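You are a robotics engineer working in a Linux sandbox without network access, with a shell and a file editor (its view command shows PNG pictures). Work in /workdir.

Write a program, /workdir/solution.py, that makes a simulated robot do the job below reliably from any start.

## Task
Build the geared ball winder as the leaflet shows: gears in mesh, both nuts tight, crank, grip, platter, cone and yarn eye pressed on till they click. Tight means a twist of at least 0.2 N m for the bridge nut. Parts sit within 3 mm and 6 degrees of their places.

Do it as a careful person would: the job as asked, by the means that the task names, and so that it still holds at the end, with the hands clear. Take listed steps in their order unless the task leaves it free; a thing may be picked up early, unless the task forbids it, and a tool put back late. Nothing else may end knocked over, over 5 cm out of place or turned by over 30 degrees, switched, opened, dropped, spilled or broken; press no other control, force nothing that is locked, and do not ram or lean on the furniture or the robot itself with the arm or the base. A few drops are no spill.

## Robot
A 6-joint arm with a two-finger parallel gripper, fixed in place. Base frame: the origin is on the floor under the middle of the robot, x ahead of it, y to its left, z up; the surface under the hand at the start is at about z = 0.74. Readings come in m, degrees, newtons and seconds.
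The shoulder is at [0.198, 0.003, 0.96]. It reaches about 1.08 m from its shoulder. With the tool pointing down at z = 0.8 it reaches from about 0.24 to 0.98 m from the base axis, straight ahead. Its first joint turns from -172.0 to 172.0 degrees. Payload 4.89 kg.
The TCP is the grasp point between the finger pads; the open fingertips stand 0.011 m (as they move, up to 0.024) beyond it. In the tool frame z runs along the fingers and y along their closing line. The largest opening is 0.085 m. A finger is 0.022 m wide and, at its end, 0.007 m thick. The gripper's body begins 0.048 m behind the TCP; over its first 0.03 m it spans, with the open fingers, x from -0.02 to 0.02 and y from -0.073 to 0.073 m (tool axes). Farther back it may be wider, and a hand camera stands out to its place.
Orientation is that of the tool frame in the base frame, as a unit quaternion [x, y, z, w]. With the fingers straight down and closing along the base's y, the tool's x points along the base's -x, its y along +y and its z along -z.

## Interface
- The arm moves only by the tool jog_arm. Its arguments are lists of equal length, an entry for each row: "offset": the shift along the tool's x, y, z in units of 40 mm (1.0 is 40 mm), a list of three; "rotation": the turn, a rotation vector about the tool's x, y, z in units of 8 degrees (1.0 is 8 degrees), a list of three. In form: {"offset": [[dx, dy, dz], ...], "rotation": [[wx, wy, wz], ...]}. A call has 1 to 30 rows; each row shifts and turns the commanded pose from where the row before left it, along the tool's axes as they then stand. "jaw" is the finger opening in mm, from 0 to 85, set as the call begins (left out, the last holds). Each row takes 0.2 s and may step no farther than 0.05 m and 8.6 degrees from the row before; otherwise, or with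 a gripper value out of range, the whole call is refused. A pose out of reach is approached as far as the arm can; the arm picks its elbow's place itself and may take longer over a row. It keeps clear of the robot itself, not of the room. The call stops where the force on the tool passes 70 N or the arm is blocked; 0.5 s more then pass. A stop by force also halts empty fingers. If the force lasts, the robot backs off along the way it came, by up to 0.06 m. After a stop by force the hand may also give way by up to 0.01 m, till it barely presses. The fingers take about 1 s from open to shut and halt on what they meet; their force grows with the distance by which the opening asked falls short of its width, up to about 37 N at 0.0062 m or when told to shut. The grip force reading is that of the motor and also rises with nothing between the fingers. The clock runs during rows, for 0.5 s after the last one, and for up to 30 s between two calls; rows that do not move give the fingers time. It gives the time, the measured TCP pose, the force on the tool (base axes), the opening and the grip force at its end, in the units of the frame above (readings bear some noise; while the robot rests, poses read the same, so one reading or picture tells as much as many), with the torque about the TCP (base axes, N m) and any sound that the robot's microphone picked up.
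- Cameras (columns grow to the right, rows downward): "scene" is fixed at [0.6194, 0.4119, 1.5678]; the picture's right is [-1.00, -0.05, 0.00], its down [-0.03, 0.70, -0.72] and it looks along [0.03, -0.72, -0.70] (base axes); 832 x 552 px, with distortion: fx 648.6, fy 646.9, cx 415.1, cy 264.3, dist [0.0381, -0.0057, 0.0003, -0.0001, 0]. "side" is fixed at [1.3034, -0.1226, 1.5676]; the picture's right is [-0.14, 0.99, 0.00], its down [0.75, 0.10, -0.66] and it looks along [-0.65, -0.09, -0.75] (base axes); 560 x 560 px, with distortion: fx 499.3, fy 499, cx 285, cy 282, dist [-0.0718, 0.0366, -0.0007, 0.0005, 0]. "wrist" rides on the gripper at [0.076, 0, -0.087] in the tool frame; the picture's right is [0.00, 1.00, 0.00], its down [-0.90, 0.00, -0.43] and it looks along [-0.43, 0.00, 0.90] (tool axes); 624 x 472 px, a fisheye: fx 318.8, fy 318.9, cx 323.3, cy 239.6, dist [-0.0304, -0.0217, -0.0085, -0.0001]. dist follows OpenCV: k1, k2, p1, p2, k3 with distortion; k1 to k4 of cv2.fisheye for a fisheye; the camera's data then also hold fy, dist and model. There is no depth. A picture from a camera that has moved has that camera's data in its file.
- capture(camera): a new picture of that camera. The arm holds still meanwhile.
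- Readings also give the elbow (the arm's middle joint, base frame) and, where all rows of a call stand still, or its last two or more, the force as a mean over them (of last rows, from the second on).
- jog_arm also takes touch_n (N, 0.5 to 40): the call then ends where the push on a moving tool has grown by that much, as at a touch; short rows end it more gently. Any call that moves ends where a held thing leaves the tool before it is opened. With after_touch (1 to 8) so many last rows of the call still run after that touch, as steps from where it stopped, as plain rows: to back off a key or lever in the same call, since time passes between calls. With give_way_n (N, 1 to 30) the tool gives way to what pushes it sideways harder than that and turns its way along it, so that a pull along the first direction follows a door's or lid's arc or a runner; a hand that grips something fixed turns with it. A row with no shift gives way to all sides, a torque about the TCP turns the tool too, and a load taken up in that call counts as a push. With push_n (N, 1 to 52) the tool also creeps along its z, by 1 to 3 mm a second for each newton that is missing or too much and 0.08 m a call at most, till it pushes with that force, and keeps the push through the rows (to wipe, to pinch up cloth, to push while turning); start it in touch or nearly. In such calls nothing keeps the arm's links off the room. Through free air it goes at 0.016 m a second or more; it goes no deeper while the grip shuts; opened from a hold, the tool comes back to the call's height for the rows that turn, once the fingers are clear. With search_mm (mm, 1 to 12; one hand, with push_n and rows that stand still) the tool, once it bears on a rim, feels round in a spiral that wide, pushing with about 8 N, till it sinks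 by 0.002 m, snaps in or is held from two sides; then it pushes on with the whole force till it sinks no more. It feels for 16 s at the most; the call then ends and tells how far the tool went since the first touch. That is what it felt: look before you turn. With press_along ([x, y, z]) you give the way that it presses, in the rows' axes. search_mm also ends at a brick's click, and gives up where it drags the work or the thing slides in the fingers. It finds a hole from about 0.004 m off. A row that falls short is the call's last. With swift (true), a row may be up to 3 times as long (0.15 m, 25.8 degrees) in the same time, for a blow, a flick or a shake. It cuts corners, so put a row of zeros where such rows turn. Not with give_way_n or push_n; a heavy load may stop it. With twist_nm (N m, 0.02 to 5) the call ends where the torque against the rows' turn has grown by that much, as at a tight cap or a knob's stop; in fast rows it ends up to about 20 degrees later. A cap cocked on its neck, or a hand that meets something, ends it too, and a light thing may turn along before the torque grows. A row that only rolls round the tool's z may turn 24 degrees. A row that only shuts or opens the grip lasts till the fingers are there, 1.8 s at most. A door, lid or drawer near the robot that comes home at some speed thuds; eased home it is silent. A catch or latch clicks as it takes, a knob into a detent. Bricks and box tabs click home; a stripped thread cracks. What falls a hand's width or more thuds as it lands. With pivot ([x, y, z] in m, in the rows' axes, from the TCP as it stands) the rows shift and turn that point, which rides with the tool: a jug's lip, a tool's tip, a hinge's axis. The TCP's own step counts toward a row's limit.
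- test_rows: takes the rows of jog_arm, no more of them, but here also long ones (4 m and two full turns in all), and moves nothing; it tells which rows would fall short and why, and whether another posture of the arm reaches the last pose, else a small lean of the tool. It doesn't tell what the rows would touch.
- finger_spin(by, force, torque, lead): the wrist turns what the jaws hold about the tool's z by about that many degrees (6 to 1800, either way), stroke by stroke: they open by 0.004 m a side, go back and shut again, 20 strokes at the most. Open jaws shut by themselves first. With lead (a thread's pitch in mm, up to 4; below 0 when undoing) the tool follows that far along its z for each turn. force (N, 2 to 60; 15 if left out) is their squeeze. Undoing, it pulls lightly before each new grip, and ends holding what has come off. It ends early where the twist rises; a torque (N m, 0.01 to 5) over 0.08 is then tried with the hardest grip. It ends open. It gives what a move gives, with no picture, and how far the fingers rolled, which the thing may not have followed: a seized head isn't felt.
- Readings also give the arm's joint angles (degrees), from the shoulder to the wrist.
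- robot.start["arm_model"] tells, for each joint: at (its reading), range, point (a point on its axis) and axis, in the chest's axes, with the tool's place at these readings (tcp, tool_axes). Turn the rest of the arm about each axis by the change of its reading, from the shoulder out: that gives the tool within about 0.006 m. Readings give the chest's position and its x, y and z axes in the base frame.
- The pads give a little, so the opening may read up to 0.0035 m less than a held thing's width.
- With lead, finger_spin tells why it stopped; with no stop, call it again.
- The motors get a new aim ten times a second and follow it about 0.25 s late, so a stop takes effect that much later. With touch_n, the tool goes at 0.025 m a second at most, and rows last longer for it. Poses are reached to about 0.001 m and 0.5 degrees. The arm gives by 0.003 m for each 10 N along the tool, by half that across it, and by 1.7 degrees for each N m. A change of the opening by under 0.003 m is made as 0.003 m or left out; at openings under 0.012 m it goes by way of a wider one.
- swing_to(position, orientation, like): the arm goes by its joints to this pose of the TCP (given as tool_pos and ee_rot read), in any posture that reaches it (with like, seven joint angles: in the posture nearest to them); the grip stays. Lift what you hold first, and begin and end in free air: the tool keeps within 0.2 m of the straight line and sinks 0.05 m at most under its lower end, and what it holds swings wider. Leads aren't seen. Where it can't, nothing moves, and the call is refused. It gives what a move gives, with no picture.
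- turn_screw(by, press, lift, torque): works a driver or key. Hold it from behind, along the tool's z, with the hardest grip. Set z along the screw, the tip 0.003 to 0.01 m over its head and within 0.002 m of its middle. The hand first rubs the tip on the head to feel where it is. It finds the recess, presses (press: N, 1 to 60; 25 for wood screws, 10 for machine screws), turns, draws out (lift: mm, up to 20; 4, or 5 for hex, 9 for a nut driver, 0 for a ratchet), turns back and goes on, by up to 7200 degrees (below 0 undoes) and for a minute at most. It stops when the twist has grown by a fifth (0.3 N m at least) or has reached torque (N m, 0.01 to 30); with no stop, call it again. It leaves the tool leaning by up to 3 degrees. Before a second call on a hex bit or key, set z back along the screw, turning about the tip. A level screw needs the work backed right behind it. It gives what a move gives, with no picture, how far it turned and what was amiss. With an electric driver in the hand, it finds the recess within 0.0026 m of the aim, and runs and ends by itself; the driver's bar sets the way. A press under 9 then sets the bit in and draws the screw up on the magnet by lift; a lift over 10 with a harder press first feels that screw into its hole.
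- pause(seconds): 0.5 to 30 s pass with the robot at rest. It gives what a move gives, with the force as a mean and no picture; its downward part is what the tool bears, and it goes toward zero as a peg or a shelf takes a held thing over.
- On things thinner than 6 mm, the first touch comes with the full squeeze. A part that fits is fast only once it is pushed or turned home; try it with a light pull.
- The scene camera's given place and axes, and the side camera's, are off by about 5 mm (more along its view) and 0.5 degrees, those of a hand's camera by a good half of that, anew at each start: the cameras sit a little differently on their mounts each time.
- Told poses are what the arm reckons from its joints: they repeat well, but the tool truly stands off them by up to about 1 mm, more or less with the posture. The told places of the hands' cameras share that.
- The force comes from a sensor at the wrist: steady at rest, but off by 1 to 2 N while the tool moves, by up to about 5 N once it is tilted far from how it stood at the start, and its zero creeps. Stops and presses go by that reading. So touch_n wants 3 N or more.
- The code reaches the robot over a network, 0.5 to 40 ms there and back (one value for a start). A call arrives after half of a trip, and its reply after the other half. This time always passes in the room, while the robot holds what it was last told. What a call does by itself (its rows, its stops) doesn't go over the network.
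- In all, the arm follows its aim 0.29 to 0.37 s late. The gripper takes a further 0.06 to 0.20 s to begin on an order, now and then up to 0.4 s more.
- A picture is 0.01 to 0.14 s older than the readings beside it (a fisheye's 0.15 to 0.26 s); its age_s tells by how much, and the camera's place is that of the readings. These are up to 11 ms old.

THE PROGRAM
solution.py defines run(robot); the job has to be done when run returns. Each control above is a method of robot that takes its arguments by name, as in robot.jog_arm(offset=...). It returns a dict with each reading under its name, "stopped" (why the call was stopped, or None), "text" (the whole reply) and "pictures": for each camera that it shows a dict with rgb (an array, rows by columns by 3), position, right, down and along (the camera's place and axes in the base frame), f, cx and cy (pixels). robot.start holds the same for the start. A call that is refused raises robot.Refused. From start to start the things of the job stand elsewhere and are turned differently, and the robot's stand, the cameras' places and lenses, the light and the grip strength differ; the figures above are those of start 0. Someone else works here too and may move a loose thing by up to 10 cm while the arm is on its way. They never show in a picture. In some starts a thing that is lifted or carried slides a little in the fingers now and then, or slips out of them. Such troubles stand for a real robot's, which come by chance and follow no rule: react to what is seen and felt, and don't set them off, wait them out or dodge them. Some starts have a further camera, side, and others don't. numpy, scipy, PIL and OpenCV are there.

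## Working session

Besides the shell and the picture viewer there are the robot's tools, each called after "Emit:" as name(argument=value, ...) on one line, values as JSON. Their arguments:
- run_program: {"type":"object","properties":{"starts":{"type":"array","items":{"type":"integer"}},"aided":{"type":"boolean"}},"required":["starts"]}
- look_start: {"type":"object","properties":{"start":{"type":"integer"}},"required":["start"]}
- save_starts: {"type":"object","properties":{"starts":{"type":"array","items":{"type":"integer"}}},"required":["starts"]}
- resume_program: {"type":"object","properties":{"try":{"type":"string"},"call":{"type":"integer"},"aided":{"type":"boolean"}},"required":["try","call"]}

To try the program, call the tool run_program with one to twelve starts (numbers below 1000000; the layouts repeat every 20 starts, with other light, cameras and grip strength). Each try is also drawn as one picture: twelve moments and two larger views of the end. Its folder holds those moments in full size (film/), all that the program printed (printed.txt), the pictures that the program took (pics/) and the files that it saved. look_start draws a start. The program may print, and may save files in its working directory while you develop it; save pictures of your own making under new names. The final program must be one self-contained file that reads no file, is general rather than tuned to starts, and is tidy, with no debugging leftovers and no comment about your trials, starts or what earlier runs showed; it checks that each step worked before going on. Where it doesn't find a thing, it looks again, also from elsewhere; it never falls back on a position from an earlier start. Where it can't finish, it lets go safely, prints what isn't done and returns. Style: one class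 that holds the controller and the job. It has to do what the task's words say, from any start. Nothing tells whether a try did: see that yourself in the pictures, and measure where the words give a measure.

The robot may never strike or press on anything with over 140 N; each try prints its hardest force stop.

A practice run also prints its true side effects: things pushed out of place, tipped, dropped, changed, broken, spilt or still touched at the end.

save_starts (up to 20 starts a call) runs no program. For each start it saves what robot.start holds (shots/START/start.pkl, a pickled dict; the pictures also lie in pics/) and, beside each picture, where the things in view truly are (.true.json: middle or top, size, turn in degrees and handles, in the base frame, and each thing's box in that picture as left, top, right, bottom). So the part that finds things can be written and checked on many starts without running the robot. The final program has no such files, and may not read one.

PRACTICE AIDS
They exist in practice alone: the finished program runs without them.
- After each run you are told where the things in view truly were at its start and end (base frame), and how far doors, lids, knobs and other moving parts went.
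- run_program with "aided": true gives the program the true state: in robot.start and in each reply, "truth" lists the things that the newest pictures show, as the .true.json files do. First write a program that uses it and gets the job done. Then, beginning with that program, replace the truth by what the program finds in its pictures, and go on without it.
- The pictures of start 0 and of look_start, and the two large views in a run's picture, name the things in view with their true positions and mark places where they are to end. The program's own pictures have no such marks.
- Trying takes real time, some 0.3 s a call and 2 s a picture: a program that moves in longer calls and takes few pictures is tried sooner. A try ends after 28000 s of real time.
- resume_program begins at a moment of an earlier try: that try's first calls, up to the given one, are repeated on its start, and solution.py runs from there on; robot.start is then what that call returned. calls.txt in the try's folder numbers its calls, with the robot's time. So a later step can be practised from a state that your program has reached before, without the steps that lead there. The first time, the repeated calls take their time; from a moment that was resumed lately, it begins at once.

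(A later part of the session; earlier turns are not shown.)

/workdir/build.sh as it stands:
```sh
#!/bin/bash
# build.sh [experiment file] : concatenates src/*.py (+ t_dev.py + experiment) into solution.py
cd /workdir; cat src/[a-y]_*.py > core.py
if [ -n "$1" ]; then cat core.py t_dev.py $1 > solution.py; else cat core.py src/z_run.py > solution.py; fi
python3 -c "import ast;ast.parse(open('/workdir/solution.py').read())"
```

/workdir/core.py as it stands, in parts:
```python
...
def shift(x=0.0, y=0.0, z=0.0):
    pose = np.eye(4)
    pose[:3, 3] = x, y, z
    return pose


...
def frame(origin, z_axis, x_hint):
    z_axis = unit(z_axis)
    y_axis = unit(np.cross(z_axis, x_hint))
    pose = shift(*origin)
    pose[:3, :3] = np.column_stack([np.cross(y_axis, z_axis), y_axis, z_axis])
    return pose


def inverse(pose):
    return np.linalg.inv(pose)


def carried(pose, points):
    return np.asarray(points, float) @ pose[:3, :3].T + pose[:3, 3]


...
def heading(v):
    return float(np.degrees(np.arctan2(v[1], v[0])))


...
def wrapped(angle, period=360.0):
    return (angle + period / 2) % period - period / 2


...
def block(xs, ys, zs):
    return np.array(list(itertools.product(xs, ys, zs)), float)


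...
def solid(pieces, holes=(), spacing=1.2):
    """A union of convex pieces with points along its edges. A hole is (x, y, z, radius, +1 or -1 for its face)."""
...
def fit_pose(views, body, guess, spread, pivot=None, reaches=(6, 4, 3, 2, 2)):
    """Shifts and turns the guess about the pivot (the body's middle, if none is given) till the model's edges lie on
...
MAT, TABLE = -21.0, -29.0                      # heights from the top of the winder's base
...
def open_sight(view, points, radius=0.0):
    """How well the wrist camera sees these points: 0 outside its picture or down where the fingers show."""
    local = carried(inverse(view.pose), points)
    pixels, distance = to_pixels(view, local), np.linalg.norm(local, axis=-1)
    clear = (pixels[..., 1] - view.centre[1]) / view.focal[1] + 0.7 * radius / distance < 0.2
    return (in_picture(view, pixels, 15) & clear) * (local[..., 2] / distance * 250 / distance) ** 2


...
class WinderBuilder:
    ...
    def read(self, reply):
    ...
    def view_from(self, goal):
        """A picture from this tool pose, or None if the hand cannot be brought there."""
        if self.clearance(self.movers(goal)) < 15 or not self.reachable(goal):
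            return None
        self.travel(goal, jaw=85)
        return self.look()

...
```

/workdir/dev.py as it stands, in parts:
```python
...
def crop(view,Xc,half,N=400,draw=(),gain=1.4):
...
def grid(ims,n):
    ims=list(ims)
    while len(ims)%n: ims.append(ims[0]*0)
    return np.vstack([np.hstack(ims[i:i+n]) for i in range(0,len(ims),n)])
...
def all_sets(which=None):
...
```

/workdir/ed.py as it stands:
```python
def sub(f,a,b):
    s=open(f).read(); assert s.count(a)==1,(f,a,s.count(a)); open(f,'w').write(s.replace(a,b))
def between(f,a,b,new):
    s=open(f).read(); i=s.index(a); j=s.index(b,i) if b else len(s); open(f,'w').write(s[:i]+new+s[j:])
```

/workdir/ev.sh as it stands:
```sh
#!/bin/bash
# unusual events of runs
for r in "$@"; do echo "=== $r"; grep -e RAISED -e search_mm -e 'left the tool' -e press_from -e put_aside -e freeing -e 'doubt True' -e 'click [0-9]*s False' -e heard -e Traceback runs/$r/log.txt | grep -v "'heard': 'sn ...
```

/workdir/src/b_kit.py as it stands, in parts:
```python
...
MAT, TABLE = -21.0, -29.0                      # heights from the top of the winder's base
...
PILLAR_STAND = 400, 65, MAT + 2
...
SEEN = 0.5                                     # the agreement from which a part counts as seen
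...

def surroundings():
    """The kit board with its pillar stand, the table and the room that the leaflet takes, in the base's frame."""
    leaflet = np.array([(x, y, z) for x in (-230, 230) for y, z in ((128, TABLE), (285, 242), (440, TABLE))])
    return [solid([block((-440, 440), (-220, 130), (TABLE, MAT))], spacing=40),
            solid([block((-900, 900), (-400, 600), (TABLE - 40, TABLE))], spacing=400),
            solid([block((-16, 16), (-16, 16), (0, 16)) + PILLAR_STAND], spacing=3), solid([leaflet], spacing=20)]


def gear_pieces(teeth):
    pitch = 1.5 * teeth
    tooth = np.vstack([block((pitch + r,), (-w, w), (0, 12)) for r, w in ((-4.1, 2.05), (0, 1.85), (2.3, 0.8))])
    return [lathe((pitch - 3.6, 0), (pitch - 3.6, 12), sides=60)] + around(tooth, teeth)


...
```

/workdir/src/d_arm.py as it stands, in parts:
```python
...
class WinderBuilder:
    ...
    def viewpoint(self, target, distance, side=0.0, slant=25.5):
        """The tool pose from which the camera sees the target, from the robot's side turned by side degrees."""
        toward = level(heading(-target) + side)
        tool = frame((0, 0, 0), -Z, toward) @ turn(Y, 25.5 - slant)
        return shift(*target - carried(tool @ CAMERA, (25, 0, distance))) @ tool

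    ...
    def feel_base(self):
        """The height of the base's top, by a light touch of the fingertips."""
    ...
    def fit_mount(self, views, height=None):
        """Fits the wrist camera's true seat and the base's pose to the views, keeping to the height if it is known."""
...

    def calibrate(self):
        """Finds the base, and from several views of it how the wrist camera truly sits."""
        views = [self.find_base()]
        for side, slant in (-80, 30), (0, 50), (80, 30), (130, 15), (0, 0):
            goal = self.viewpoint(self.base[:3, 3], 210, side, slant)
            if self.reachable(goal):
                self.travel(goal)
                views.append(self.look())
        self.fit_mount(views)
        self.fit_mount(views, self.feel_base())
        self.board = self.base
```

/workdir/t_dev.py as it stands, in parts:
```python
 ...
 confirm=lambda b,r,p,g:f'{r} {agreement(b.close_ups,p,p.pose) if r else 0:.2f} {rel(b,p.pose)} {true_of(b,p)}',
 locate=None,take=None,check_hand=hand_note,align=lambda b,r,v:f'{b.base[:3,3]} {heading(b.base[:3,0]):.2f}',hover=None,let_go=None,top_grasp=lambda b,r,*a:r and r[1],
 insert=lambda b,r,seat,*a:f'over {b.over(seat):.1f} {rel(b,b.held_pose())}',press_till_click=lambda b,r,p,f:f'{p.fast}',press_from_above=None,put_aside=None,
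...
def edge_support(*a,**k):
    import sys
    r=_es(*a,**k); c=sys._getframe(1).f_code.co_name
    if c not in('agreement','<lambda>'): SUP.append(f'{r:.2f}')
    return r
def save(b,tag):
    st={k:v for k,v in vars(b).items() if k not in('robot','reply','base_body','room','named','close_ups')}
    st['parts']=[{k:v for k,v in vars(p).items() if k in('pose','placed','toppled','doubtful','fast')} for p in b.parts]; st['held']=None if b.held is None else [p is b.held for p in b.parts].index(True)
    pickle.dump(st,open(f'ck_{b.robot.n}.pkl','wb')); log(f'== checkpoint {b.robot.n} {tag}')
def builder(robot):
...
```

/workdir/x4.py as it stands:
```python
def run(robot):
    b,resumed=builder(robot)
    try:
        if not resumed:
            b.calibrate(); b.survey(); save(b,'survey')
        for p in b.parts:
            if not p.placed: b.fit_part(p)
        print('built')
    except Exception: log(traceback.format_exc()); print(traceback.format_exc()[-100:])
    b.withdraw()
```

Emit:
run_program(starts=[3,5,10,14], aided=true)

```text
start 3: the program ran to its end; ended at 1067 s after 776 calls; force stops 0; side effects: none; picture: runs/020_start3/film.png
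truly, at the start (base frame, m): large gear middle [0.618, -0.021, 0.766], turned 58.0 degrees; middle gear middle [0.64, -0.138, 0.754], turned -135.0 degrees; small gear middle [0.728, -0.2, 0.766], turned 38.0 degrees; gear bridge middle [0.817, -0.074, 0.76], turned -135.0 degrees; bridge spacer middle [0.519, -0.197, 0.755], turned -73.0 degrees; bridge spacer middle [0.498, -0.122, 0.755], turned -72.0 degrees; guide pillar middle [0.301, -0.647, 0.792], turned -135.0 degrees; bridge nut middle [0.411, -0.278, 0.756], turned -153.0 degrees; bridge nut middle [0.465, -0.18, 0.756], turned -49.0 degrees; winder crank middle [0.211, -0.487, 0.761], turned 105.0 degrees; crank grip middle [0.172, -0.552, 0.76], turned -87.0 degrees; cone platter middle [0.343, -0.465, 0.758], turned -57.0 degrees; winding cone middle [0.425, -0.751, 0.761], turned -103.0 degrees; yarn eye middle [0.295, -0.398, 0.756], turned 141.0 degrees; ball winder base middle [0.537, -0.318, 0.777], turned -135.0 degrees; ball winder kit board middle [0.506, -0.286, 0.753], turned -135.0 degrees
truly, at the end (base frame, m): large gear middle [0.58, -0.276, 0.789], turned 32.0 degrees; middle gear middle [0.531, -0.325, 0.777], turned -102.0 degrees; small gear middle [0.501, -0.356, 0.789], turned 15.0 degrees; gear bridge middle [0.531, -0.326, 0.787], turned -135.0 degrees; bridge spacer middle [0.57, -0.365, 0.776], turned -75.0 degrees; bridge spacer middle [0.491, -0.286, 0.776], turned -91.0 degrees; guide pillar middle [0.427, -0.354, 0.795], turned -118.0 degrees; bridge nut middle [0.57, -0.365, 0.799], turned 165.0 degrees; bridge nut middle [0.491, -0.286, 0.799], turned -77.0 degrees; winder crank middle [0.597, -0.26, 0.81], turned -136.0 degrees; crank grip middle [0.617, -0.24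, 0.827], turned -4.0 degrees; cone platter middle [0.501, -0.356, 0.808], turned -26.0 degrees; winding cone middle [0.499, -0.358, 0.846], turned -135.0 degrees; yarn eye middle [0.427, -0.354, 0.845], turned 45.0 degrees; ball winder base middle [0.538, -0.318, 0.777], turned -135.0 degrees; ball winder kit board middle [0.506, -0.286, 0.753], turned -135.0 degrees
built

start 5: the program ran to its end; ended at 1197 s after 431 calls; force stops 0; side effects: none; picture: runs/020_start5/film.png
truly, at the start (base frame, m): large gear middle [0.81, -0.131, 0.766], turned -135.0 degrees; middle gear middle [0.693, -0.047, 0.754], turned 145.0 degrees; small gear middle [0.644, 0.042, 0.766], turned 37.0 degrees; gear bridge middle [0.887, -0.004, 0.76], turned -135.0 degrees; bridge spacer middle [0.722, -0.114, 0.755], turned 152.0 degrees; bridge spacer middle [0.638, -0.075, 0.755], turned 53.0 degrees; guide pillar middle [0.371, -0.576, 0.792], turned -135.0 degrees; bridge nut middle [0.622, -0.029, 0.756], turned 164.0 degrees; bridge nut middle [0.489, -0.204, 0.756], turned 158.0 degrees; winder crank middle [0.323, -0.501, 0.761], turned -79.0 degrees; crank grip middle [0.535, -0.524, 0.754], turned 4.0 degrees; cone platter middle [0.346, -0.305, 0.758], turned -50.0 degrees; winding cone middle [0.47, -0.46, 0.769], turned -46.0 degrees; yarn eye middle [0.249, -0.445, 0.756], turned -71.0 degrees; ball winder kit board middle [0.576, -0.216, 0.753], turned -135.0 degrees; ball winder base middle [0.608, -0.247, 0.777], turned -135.0 degrees
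truly, at the end (base frame, m): large gear middle [0.65, -0.205, 0.789], turned -147.0 degrees; middle gear middle [0.601, -0.254, 0.777], turned 169.0 degrees; small gear middle [0.571, -0.285, 0.789], turned 13.0 degrees; gear bridge middle [0.601, -0.255, 0.787], turned -135.0 degrees; bridge spacer middle [0.562, -0.215, 0.776], turned 141.0 degrees; bridge spacer middle [0.641, -0.294, 0.776], turned 26.0 degrees; guide pillar middle [0.371, -0.576, 0.792], turned -135.0 degrees; bridge nut middle [0.641, -0.294, 0.799], turned 137.0 degrees; bridge nut middle [0.562, -0.215, 0.799], turned 135.0 degrees; winder crank middle [0.667, -0.188, 0.81], turned -135.0 degrees; crank grip middle [0.535, -0.524, 0.754], turned 4.0 degrees; cone platter middle [0.571, -0.285, 0.808], turned -40.0 degrees; winding cone middle [0.569, -0.287, 0.846], turned -136.0 degrees; yarn eye middle [0.249, -0.445, 0.756], turned -71.0 degrees; ball winder leaflet middle [0.786, -0.421, 0.873], turned -134.0 degrees; cream napkin middle [0.343, -0.756, 0.762], its own corners [[0.45, -0.764, 0.741], [0.337, -0.822, 0.741], [0.272, -0.848, 0.741], [0.36, -0.696, 0.785]], 24% lying open
 is not fitted: {trouble}")
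RuntimeError: the grip is not fitted: there is no room to take the grip

start 10: the program ran to its end; ended at 1020 s after 498 calls; force stops 0; side effects: none; picture: runs/020_start10/film.png
truly, at the start (base frame, m): large gear middle [0.774, -0.237, 0.766], turned -135.0 degrees; middle gear middle [0.675, -0.173, 0.754], turned -135.0 degrees; small gear middle [0.702, -0.037, 0.766], turned -57.0 degrees; gear bridge middle [0.852, -0.109, 0.76], turned -135.0 degrees; bridge spacer middle [0.43, -0.297, 0.755], turned 74.0 degrees; bridge spacer middle [0.484, -0.273, 0.755], turned -80.0 degrees; guide pillar middle [0.336, -0.682, 0.792], turned -135.0 degrees; bridge nut middle [0.448, -0.24, 0.756], turned -17.0 degrees; bridge nut middle [0.542, -0.234, 0.756], turned 89.0 degrees; winder crank middle [0.243, -0.663, 0.759], turned -179.0 degrees; crank grip middle [0.332, -0.548, 0.76], turned -73.0 degrees; cone platter middle [0.429, -0.644, 0.758], turned 86.0 degrees; winding cone middle [0.388, -0.809, 0.759], turned 114.0 degrees; yarn eye middle [0.24, -0.548, 0.756], turned 148.0 degrees; ball winder kit board middle [0.541, -0.322, 0.753], turned -135.0 degrees; ball winder base middle [0.573, -0.353, 0.777], turned -135.0 degrees
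truly, at the end (base frame, m): large gear middle [0.616, -0.311, 0.789], turned -135.0 degrees; middle gear middle [0.566, -0.36, 0.777], turned -101.0 degrees; small gear middle [0.536, -0.391, 0.789], turned -104.0 degrees; gear bridge middle [0.566, -0.361, 0.787], turned -135.0 degrees; bridge spacer middle [0.527, -0.321, 0.776], turned 75.0 degrees; bridge spacer middle [0.607, -0.4, 0.776], turned -81.0 degrees; guide pillar middle [0.462, -0.389, 0.795], turned -123.0 degrees; bridge nut middle [0.606, -0.4, 0.799], turned -79.0 degrees; bridge nut middle [0.527, -0.321, 0.799], turned 37.0 degrees; winder crank middle [0.632, -0.295, 0.81], turned -135.0 degrees; crank grip middle [0.652, -0.274, 0.827], turned 165.0 degrees; cone platter middle [0.536, -0.391, 0.808], turned 118.0 degrees; winding cone middle [0.534, -0.393, 0.846], turned -136.0 degrees; yarn eye middle [0.462, -0.389, 0.845], turned 46.0 degrees; ball winder base middle [0.573, -0.353, 0.777], turned -135.0 degrees; ball winder kit board middle [0.541, -0.322, 0.753], turned -135.0 degrees
built

start 14: the program ran to its end; ended at 1045 s after 486 calls; force stops 0; side effects: none; picture: runs/020_start14/film.png
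truly, at the start (base frame, m): large gear middle [0.896, -0.183, 0.766], turned 43.0 degrees; middle gear middle [0.766, -0.102, 0.754], turned -16.0 degrees; small gear middle [0.832, -0.002, 0.766], turned 77.0 degrees; gear bridge middle [0.958, -0.074, 0.76], turned -135.0 degrees; bridge spacer middle [0.734, -0.16, 0.755], turned 95.0 degrees; bridge spacer middle [0.655, -0.147, 0.755], turned 1.0 degrees; guide pillar middle [0.442, -0.647, 0.792], turned -135.0 degrees; bridge nut middle [0.591, -0.225, 0.756], turned 151.0 degrees; bridge nut middle [0.758, -0.384, 0.756], turned 119.0 degrees; winder crank middle [0.347, -0.397, 0.761], turned 161.0 degrees; crank grip middle [0.431, -0.458, 0.76], turned -122.0 degrees; cone platter middle [0.354, -0.585, 0.758], turned -24.0 degrees; winding cone middle [0.477, -0.705, 0.767], turned -175.0 degrees; yarn eye middle [0.468, -0.407, 0.756], turned 179.0 degrees; ball winder kit board middle [0.647, -0.286, 0.753], turned -135.0 degrees; ball winder base middle [0.679, -0.318, 0.777], turned -135.0 degrees
truly, at the end (base frame, m): large gear middle [0.722, -0.276, 0.789], turned 33.0 degrees; middle gear middle [0.672, -0.325, 0.777], turned 11.0 degrees; gear bridge middle [0.672, -0.325, 0.787], turned -135.0 degrees; bridge spacer middle [0.711, -0.364, 0.776], turned 82.0 degrees; bridge spacer middle [0.632, -0.286, 0.776], turned -13.0 degrees; guide pillar middle [0.568, -0.353, 0.795], turned -107.0 degrees; bridge nut middle [0.712, -0.364, 0.799], turned 133.0 degrees; bridge nut middle [0.633, -0.285, 0.799], turned 102.0 degrees; winder crank middle [0.739, -0.26, 0.81], turned -136.0 degrees; crank grip middle [0.759, -0.24, 0.827], turned 168.0 degrees; cone platter middle [0.643,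 -0.355, 0.808], turned 6.0 degrees; winding cone middle [0.641, -0.357, 0.846], turned -136.0 degrees; yarn eye middle [0.568, -0.353, 0.845], turned 46.0 degrees; ball winder base middle [0.679, -0.318, 0.777], turned -135.0 degrees; ball winder kit board middle [0.647, -0.286, 0.753], turned -135.0 degrees; ball winder leaflet middle [0.845, -0.492, 0.873], turned -135.0 degrees
built
```

```bash
cd /workdir && python3 - <<'E'
import json,glob,numpy as np
for n in range(20):
    T={}
    for f in glob.glob(f'/workdir/shots/{n}/pics/*.true.json'):
        for t in json.load(open(f))['things']: T[t['name']]=t
    p=np.array(T['guide pillar']['centre'][:2])*1000+(237,329) if 'guide pillar' in T else np.array(T['ball winder base']['centre'][:2])*1000
    for k,t in T.items():
        if 'leaflet' in k or 'napkin' in k:
            d=np.array((t.get('centre') or t.get('top'))[:2])*1000-p; print(n,k[-7:],round((-d[0]-d[1])*.7071),round((d[0]-d[1])*.7071),t.get('yaw'),t.get('size'),end='; ')
print()
print([t for k,t in T.items() if 'leaflet' in k])
E
N=9 W=150 ./ev.sh 020_start3 020_start10 020_start14; grep -c test: runs/020_start3/log.txt
```

```text
0  napkin 547 172 None None; 1  napkin 547 172 None None; 4  napkin 547 172 None None; 7  napkin 547 172 None None; 
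[]
=== 020_start3
< close_on RAISED RuntimeError('the large gear is not where it was') ['0.06']
> freeing cone
< freeing 3s w46 o62 lean 0 cost 5.0 [338.33  39.13   2.95] tilt92.7 yaw-28.1 
=== 020_start10
> freeing cone
< freeing 1s w46 o62 lean 0 cost 5.0 [ 243.86 -117.6     5.92] tilt101.9 yaw-171.4 
=== 020_start14
> freeing cone
< freeing 2s w46 o62 lean 0 cost 5.0 [  63.18 -120.38    1.9 ] tilt84.3 yaw18.7 
221
```

```bash
cd /workdir && cat > d14.py <<'E'
exec(open('/workdir/dev.py').read())
ims=[]
leaf=solid([np.array([(x,y,z) for x in(-205,205) for y,z in((159,TABLE),(313,236),(335,TABLE))])],spacing=5)
for n,d in all_sets([5,10,3,0]):
    for X_ in (205,170,0),(-205,170,0):
        P=carried(d.base,X_); v=max(d.survey,key=lambda v:open_sight(v,P)); ims.append(crop(v,P,130,350,[(leaf,d.base)]))
cv2.imwrite('v/a.png',grid(ims,4))
E
python3 d14.py; grep test: runs/020_start3/log.txt | sed 's/row [0-9, ]*(row [0-9]*://' | cut -c1-60 | sort | uniq -c | sort -rn | head -5; grep -n -e "> righting" -e "< righting" runs/020_start3/log.txt
```

```text
     37   test:  the arm would meet the robot's body; short by 0.003
     35   test:  the arm would meet the robot's body; short by 0.005
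     31   test:  the arm would meet the robot's body; short by 0.002
     31   test:  the arm would meet the robot's body; short by 0.001
     20   test:  the arm would meet the robot's body; short by 0.004
635:> righting cone
636:< righting 5s 55 leans 40 52 cost 8.5 [321.99  -2.32 -20.96] tilt0.0 yaw134.8 
743:> righting grip
964:< righting 52s 42 leans 20 63 cost 10.8 [319.98 -60.12 -20.98] tilt0.0 yaw-75.2 
1116:> righting eye
1118:< righting 2s 34 leans 45 45 cost 8.4 [ 236.16 -123.93  -18.14] tilt18.4 yaw134.9 
```

View /workdir/v/a.png

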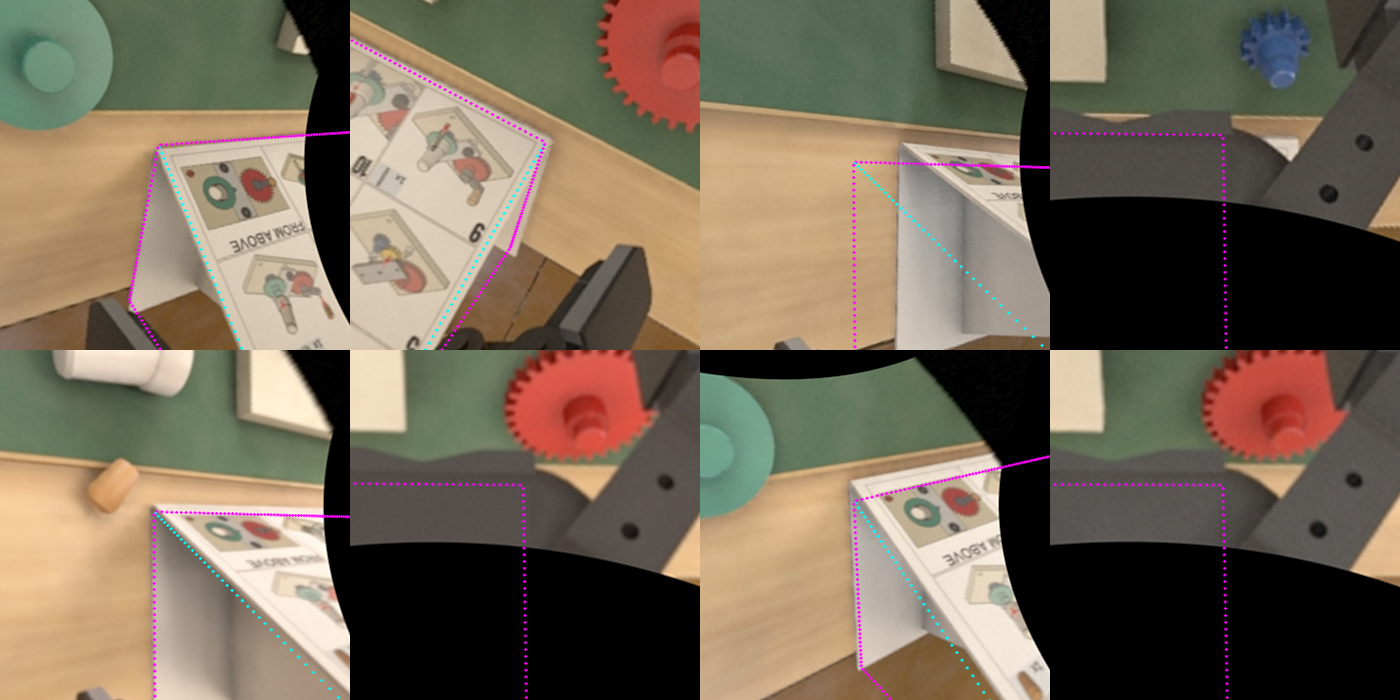

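```bash
cd /workdir && grep -e "confirm" runs/020_start5/log.txt | grep '^<' | tail -4 | cut -c1-170; python3 - <<'E'
exec(open('/workdir/ed.py').read())
between('src/b_kit.py','def surroundings','def gear_pieces','''def leaflet_corners(margin):
    """The leaflet on its stand in the base's frame, about where it stands; wider all round by the margin."""
    return np.array([(x, y, z) for x in (-205 - margin, 205 + margin)
                     for y, z in ((157 - margin, TABLE), (311 - margin, 237), (340 + margin, 237), (340 + margin, TABLE))])


def surroundings():
    """The kit board, the table, the pillar's stand and the room that the leaflet may take, in the base's frame."""
    return [solid([block((-440, 440), (-220, 130), (TABLE, MAT))], spacing=40),
            solid([block((-900, 900), (-400, 600), (TABLE - 40, TABLE))], spacing=400),
            solid([block((-16, 16), (-16, 16), (0, 16)) + PILLAR_STAND], spacing=3),
            solid([leaflet_corners(50) + (0, 20, 0)], spacing=20)]


''')
sub('src/d_arm.py','''    def calibrate(self):''','''    def find_leaflet(self):
        """Narrows the room that is left for the leaflet to where a picture shows its face."""
        centre = carried(self.board, (0, 215, 70))
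        front = wrapped(heading(-self.board[:3, 1]) - heading(-centre))
        views = [self.view_from(self.viewpoint(centre, 360, front, 45))]
        if views[0] is None:
            return
        corners = leaflet_corners(0)[[0, 1, 4, 5]]
        face = solid([np.vstack([corners, corners + (0, 1, 0)])], spacing=4)
        guesses = [self.board @ shift(x, y) for x in range(-45, 46, 15) for y in range(-24, 25, 12)]
        poses = [fit_pose(views, face, guess, (9, 9, 0, 0, 0, 1.5), reaches=(8, 5, 3, 2)) for guess in guesses]
        support, pose = max(((edge_support(views, face, pose), pose) for pose in poses), key=first_of)
        if support > SEEN:
            self.room[-1] = solid([carried(inverse(self.board) @ pose, leaflet_corners(5))], spacing=20)

    def calibrate(self):''')
sub('src/d_arm.py','''        self.fit_mount(views, self.feel_base())
        self.board = self.base
''','''        self.fit_mount(views, self.feel_base())
        self.board = self.base
        self.find_leaflet()
''')
sub('t_dev.py',"'base_body','room','named'","'base_body','named'")
sub('t_dev.py'," locate=None,"," find_leaflet=lambda b,r:(f'{b.room[-1].corners.min(0)} {b.room[-1].corners.max(0)} best {max(SUP,default=0)}',SUP.clear())[0],locate=None,")
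E
cat > x6.py <<'E'
def run(robot):
    b,resumed=builder(robot)
    b.calibrate(); save(b,'cal')
E
./build.sh x4.py
```

```text
< confirm 5s True 0.84 [236.23 129.22 -12.31] tilt101.6 yaw170.4 TRUE-belief [-1.8  0.1  1.4] tilt103 yaw139 z[0.735, 0.774] 
< confirm 4s True 0.73 [236.09 129.22 -10.42] tilt102.1 yaw171.6 TRUE-belief [-1.9  0.  -0.4] tilt103 yaw139 z[0.735, 0.774] 
< confirm 4s True 0.80 [236.05 129.01 -10.4 ] tilt102.2 yaw171.0 TRUE-belief [-1.8 -0.2 -0.4] tilt103 yaw139 z[0.735, 0.774] 
< confirm 6s True 0.77 [236.2  129.04 -10.44] tilt102.1 yaw170.0 TRUE-belief [-1.6 -0.  -0.4] tilt103 yaw139 z[0.735, 0.774] 
```

Emit:
run_program(starts=[5,19,7,9], aided=true)

```text
start 5: the program ran to its end; ended at 1062 s after 531 calls; force stops 0; side effects: none; picture: runs/021_start5/film.png
truly, at the start (base frame, m): large gear middle [0.81, -0.131, 0.766], turned -135.0 degrees; middle gear middle [0.693, -0.047, 0.754], turned 145.0 degrees; small gear middle [0.644, 0.042, 0.766], turned 37.0 degrees; gear bridge middle [0.887, -0.004, 0.76], turned -135.0 degrees; bridge spacer middle [0.722, -0.114, 0.755], turned 152.0 degrees; bridge spacer middle [0.638, -0.075, 0.755], turned 53.0 degrees; guide pillar middle [0.371, -0.576, 0.792], turned -135.0 degrees; bridge nut middle [0.622, -0.029, 0.756], turned 164.0 degrees; bridge nut middle [0.489, -0.204, 0.756], turned 158.0 degrees; winder crank middle [0.323, -0.501, 0.761], turned -79.0 degrees; crank grip middle [0.535, -0.524, 0.754], turned 4.0 degrees; cone platter middle [0.346, -0.305, 0.758], turned -50.0 degrees; winding cone middle [0.47, -0.46, 0.769], turned -46.0 degrees; yarn eye middle [0.249, -0.445, 0.756], turned -71.0 degrees; ball winder kit board middle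 [0.576, -0.216, 0.753], turned -135.0 degrees; ball winder base middle [0.608, -0.247, 0.777], turned -135.0 degrees
truly, at the end (base frame, m): large gear middle [0.65, -0.205, 0.789], turned -147.0 degrees; middle gear middle [0.601, -0.255, 0.777], turned 169.0 degrees; small gear middle [0.571, -0.285, 0.789], turned 14.0 degrees; gear bridge middle [0.601, -0.255, 0.787], turned -135.0 degrees; bridge spacer middle [0.561, -0.215, 0.776], turned 131.0 degrees; bridge spacer middle [0.64, -0.294, 0.776], turned 26.0 degrees; guide pillar middle [0.497, -0.283, 0.795], turned -106.0 degrees; bridge nut middle [0.641, -0.294, 0.799], turned 131.0 degrees; bridge nut middle [0.561, -0.215, 0.799], turned 136.0 degrees; winder crank middle [0.667, -0.189, 0.81], turned -134.0 degrees; crank grip middle [0.687, -0.168, 0.827], turned 95.0 degrees; cone platter middle [0.571, -0.285, 0.808], turned -35.0 degrees; winding cone middle [0.569, -0.287, 0.846], turned -135.0 degrees; yarn eye middle [0.497, -0.283, 0.845], turned 45.0 degrees; ball winder base middle [0.608, -0.247, 0.777], turned -135.0 degrees; ball winder kit board middle [0.576, -0.216, 0.753], turned -135.0 degrees
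built

start 19: the program ran to its end; ended at 1063 s after 521 calls; force stops 0; side effects: none; picture: runs/021_start19/film.png
truly, at the start (base frame, m): large gear middle [0.704, -0.166, 0.766], turned -135.0 degrees; middle gear middle [0.546, -0.031, 0.754], turned -17.0 degrees; small gear middle [0.695, 0.041, 0.766], turned 37.0 degrees; gear bridge middle [0.781, -0.039, 0.76], turned -135.0 degrees; bridge spacer middle [0.492, -0.071, 0.755], turned -171.0 degrees; bridge spacer middle [0.601, -0.155, 0.755], turned 7.0 degrees; guide pillar middle [0.265, -0.612, 0.792], turned -135.0 degrees; bridge nut middle [0.46, -0.155, 0.756], turned -49.0 degrees; bridge nut middle [0.625, -0.319, 0.756], turned 53.0 degrees; winder crank middle [0.24, -0.357, 0.761], turned 54.0 degrees; crank grip middle [0.19, -0.611, 0.755], turned 175.0 degrees; cone platter middle [0.329, -0.542, 0.758], turned 70.0 degrees; winding cone middle [0.148, -0.411, 0.77], turned 173.0 degrees; yarn eye middle [0.179, -0.502, 0.756], turned 68.0 degrees; ball winder kit board middle [0.47, -0.251, 0.753], turned -135.0 degrees; ball winder base middle [0.502, -0.283, 0.777], turned -135.0 degrees
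truly, at the end (base frame, m): large gear middle [0.544, -0.24, 0.789], turned -144.0 degrees; middle gear middle [0.495, -0.29, 0.777], turned 11.0 degrees; small gear middle [0.465, -0.32, 0.789], turned -15.0 degrees; gear bridge middle [0.495, -0.289, 0.787], turned -135.0 degrees; bridge spacer middle [0.535, -0.329, 0.776], turned 173.0 degrees; bridge spacer middle [0.456, -0.25, 0.776], turned -7.0 degrees; guide pillar middle [0.391, -0.317, 0.795], turned -119.0 degrees; bridge nut middle [0.456, -0.25, 0.799], turned -76.0 degrees; bridge nut middle [0.535, -0.329, 0.799], turned 9.0 degrees; winder crank middle [0.56, -0.223, 0.81], turned -132.0 degrees; crank grip middle [0.579, -0.201, 0.827], turned 1.0 degrees; cone platter middle [0.465, -0.32, 0.808], turned 94.0 degrees; winding cone middle [0.463, -0.322, 0.846], turned -136.0 degrees; yarn eye middle [0.391, -0.317, 0.845], turned 44.0 degrees; ball winder base middle [0.502, -0.283, 0.777], turned -135.0 degrees; ball winder kit board middle [0.47, -0.251, 0.753], turned -135.0 degrees
built

start 7: the program ran to its end; ended at 1061 s after 511 calls; force stops 0; side effects: none; picture: runs/021_start7/film.png
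truly, at the start (base frame, m): large gear middle [0.739, -0.201, 0.766], turned -135.0 degrees; middle gear middle [0.658, -0.143, 0.754], turned 149.0 degrees; small gear middle [0.631, -0.04, 0.766], turned -158.0 degrees; gear bridge middle [0.817, -0.074, 0.76], turned -135.0 degrees; bridge spacer middle [0.373, -0.246, 0.755], turned -125.0 degrees; bridge spacer middle [0.481, -0.191, 0.755], turned -135.0 degrees; guide pillar middle [0.301, -0.647, 0.792], turned -135.0 degrees; bridge nut middle [0.441, -0.212, 0.756], turned 71.0 degrees; bridge nut middle [0.521, -0.114, 0.756], turned 49.0 degrees; winder crank middle [0.344, -0.472, 0.761], turned -120.0 degrees; crank grip middle [0.251, -0.354, 0.76], turned 130.0 degrees; cone platter middle [0.39, -0.6, 0.758], turned 70.0 degrees; winding cone middle [0.291, -0.536, 0.77], turned 135.0 degrees; yarn eye middle [0.25, -0.628, 0.756], turned 106.0 degrees; cream napkin middle [0.273, -0.826, 0.762], its own corners [[0.38, -0.834, 0.741], [0.266, -0.893, 0.741], [0.202, -0.919, 0.741], [0.29, -0.766, 0.785]], 24% lying open; ball winder base middle [0.538, -0.318, 0.777], turned -135.0 degrees
truly, at the end (base frame, m): large gear middle [0.58, -0.276, 0.789], turned -135.0 degrees; middle gear middle [0.531, -0.324, 0.777], turned -169.0 degrees; small gear middle [0.501, -0.355, 0.789], turned 165.0 degrees; gear bridge middle [0.531, -0.325, 0.787], turned -135.0 degrees; bridge spacer middle [0.491, -0.285, 0.776], turned -126.0 degrees; bridge spacer middle [0.57, -0.364, 0.776], turned -149.0 degrees; guide pillar middle [0.427, -0.353, 0.795], turned -118.0 degrees; bridge nut middle [0.491, -0.285, 0.799], turned 42.0 degrees; bridge nut middle [0.571, -0.364, 0.799], turned -17.0 degrees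; winder crank middle [0.597, -0.259, 0.81], turned -134.0 degrees; crank grip middle [0.617, -0.239, 0.827], turned 140.0 degrees; cone platter middle [0.501, -0.355, 0.808], turned 99.0 degrees; winding cone middle [0.499, -0.357, 0.846], turned -136.0 degrees; yarn eye middle [0.427, -0.353, 0.845], turned -135.0 degrees; ball winder base middle [0.538, -0.318, 0.777], turned -135.0 degrees; ball winder kit board middle [0.506, -0.286, 0.753], turned -135.0 degrees
built

start 9: the program ran to its end; ended at 1044 s after 508 calls; force stops 0; side effects: none; picture: runs/021_start9/film.png
truly, at the start (base frame, m): large gear middle [0.808, -0.24, 0.766], turned 132.0 degrees; middle gear middle [0.711, -0.208, 0.754], turned -135.0 degrees; small gear middle [0.816, -0.055, 0.766], turned 58.0 degrees; gear bridge middle [0.887, -0.145, 0.76], turned -135.0 degrees; bridge spacer middle [0.661, -0.489, 0.755], turned 124.0 degrees; bridge spacer middle [0.629, -0.206, 0.755], turned -20.0 degrees; guide pillar middle [0.372, -0.718, 0.792], turned -135.0 degrees; bridge nut middle [0.573, -0.23, 0.756], turned 75.0 degrees; bridge nut middle [0.425, -0.347, 0.756], turned -157.0 degrees; winder crank middle [0.311, -0.444, 0.761], turned 167.0 degrees; crank grip middle [0.282, -0.531, 0.76], turned 105.0 degrees; cone platter middle [0.442, -0.644, 0.758], turned 111.0 degrees; winding cone middle [0.237, -0.733, 0.761], turned -97.0 degrees; yarn eye middle [0.38, -0.537, 0.756], turned 10.0 degrees; ball winder kit board middle [0.576, -0.357, 0.753], turned -135.0 degrees; ball winder base middle [0.608, -0.389, 0.777], turned -135.0 degrees
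truly, at the end (base frame, m): large gear middle [0.651, -0.347, 0.789], turned 117.0 degrees; middle gear middle [0.601, -0.396, 0.777], turned -102.0 degrees; small gear middle [0.572, -0.426, 0.789], turned 14.0 degrees; gear bridge middle [0.602, -0.396, 0.787], turned -135.0 degrees; bridge spacer middle [0.561, -0.356, 0.776], turned 127.0 degrees; bridge spacer middle [0.642, -0.435, 0.776], turned -37.0 degrees; guide pillar middle [0.498, -0.424, 0.795], turned -120.0 degrees; bridge nut middle [0.641, -0.435, 0.799], turned 13.0 degrees; bridge nut middle [0.562, -0.356, 0.799], turned -166.0 degrees; winder crank middle [0.667, -0.33, 0.81], turned -135.0 degrees; crank grip middle [0.688, -0.31, 0.827], turned 133.0 degrees; cone platter middle [0.572, -0.426, 0.808], turned 138.0 degrees; winding cone middle [0.57, -0.428, 0.846], turned -135.0 degrees; yarn eye middle [0.498, -0.424, 0.845], turned 45.0 degrees; ball winder base middle [0.609, -0.389, 0.777], turned -135.0 degrees; ball winder kit board middle [0.577, -0.357, 0.753], turned -135.0 degrees
built
```

```bash
cd /workdir; N=9 W=150 ./ev.sh 021_start5 021_start19 021_start7 021_start9; grep -h "< find_leaflet" runs/021*/log.txt; grep -h -e "< check_hand" runs/02[01]*/log.txt | sed 's/.* sup \([0-9.]*\).*/\1/' | sort -n | awk '{a[NR]=$1}END{print NR,a[1],a[2],a[5],a[int(NR*.1)],a[int(NR*.25)],a[int(NR/2)],a[NR]}'; grep -h -e "< check_seat" runs/02[01]*/log.txt | awk '{print $0}' | sed 's/.*off \(\[[^]]*\]\) turned \([0-9.]*\).*/\1 \2/' | tr -d '[]' | awk '{r=sqrt($1*$1+$2*$2); if(r>1||$3>1.2||$3<-1.2||$4>2.5)print NR%14,$0}' | tr '\n' ';'
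```

```text
=== 021_start5
< close_on RAISED RuntimeError('the spacer is not where it was') ['0.02']
> freeing grip
< freeing 4s w26 o33 lean 30 cost 12.5 [236.72 -18.36  -2.59] tilt101.8 yaw-48.6 
=== 021_start19
  #168 t254 jog_ar11  p[-193.    42.5   70. ] F[0.6 0.7 0.1] g0.0 stopped in row 6: the held thing left the tool; the commanded pose is now the measur
< hover RAISED RuntimeError('the arm was stopped on its way (stopped in row 6: the held thing left the tool; the commanded pose is now the measured on
> freeing grip
< freeing 1s w26 o37 lean 0 cost 5.5 [325.29  18.45  -1.75] tilt103.4 yaw72.2 
< check_hand RAISED RuntimeError('the grip slipped out of the fingers') []
  #374 t867 jog_ar3  p[318.  -6.  38.] F[0.1 0.6 0.3] g0.0 stopped in row 3: the held thing left the tool; the commanded pose is now the measured one 
  #427 t936 jog_ar7 {'push_n': 9, , 'search_mm': 3} p[-112.6   -3.3   78.7] F[2.  1.2 8. ] g24.8 stopped in row 7: it sank and bears again, or is held
=== 021_start7
> freeing crank
< freeing 0s w17 o33 lean 0 cost 6.8 [207.52  21.34 -19.15] tilt7.5 yaw-105.1 
> freeing eye
< freeing 0s w19 o35 lean 0 cost 5.5 [327.54  13.69  -7.93] tilt108.9 yaw-28.9 
=== 021_start9
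< close_on RAISED RuntimeError('the large gear is not where it was') ['0.11']
> freeing cone
< freeing 1s w46 o62 lean 0 cost 5.0 [ 196.99 -116.82    1.97] tilt88.8 yaw-171.7 
< find_leaflet 3s [-213.3  128.4  -29. ] [206.83 321.67 237.  ] best 0.87 
< find_leaflet 3s [-207.83  142.04  -29.  ] [213.63 338.24 237.  ] best 0.83 
< find_leaflet 3s [-182.23  147.22  -29.  ] [238.16 341.06 237.  ] best 0.85 
< find_leaflet 3s [-192.96  141.72  -29.  ] [227.96 336.74 237.  ] best 0.90 
288 < 0.30 0.49 0.61 0.68 0.75 0.97
7 -0.  -0.1 -0.5 5.4;8 -0.1 -0.  -0.2 8.2;4  0.1 -0.1 -1.5 0.5;8 -0.1 -0.1 -0.1 3.8;12 -0.2 -0.2  1.4 0.4;7 -0.3 -0.2 -0.3 9.2;5 -0.1 -0.2  0.1 6.2;5 -0.1 -0.1 -0.6 3.7;6 -0.4 -0.1  0.  7.2;4  0.2  0.  -1.3 0.6;7  0.  -0.1 -0.  2.9;12 -0.1  0.1 -1.4 0.4;4 -0.1 -0.1 -1.6 0.4;6 -0.  -0.2 -0.1 2.7;
```

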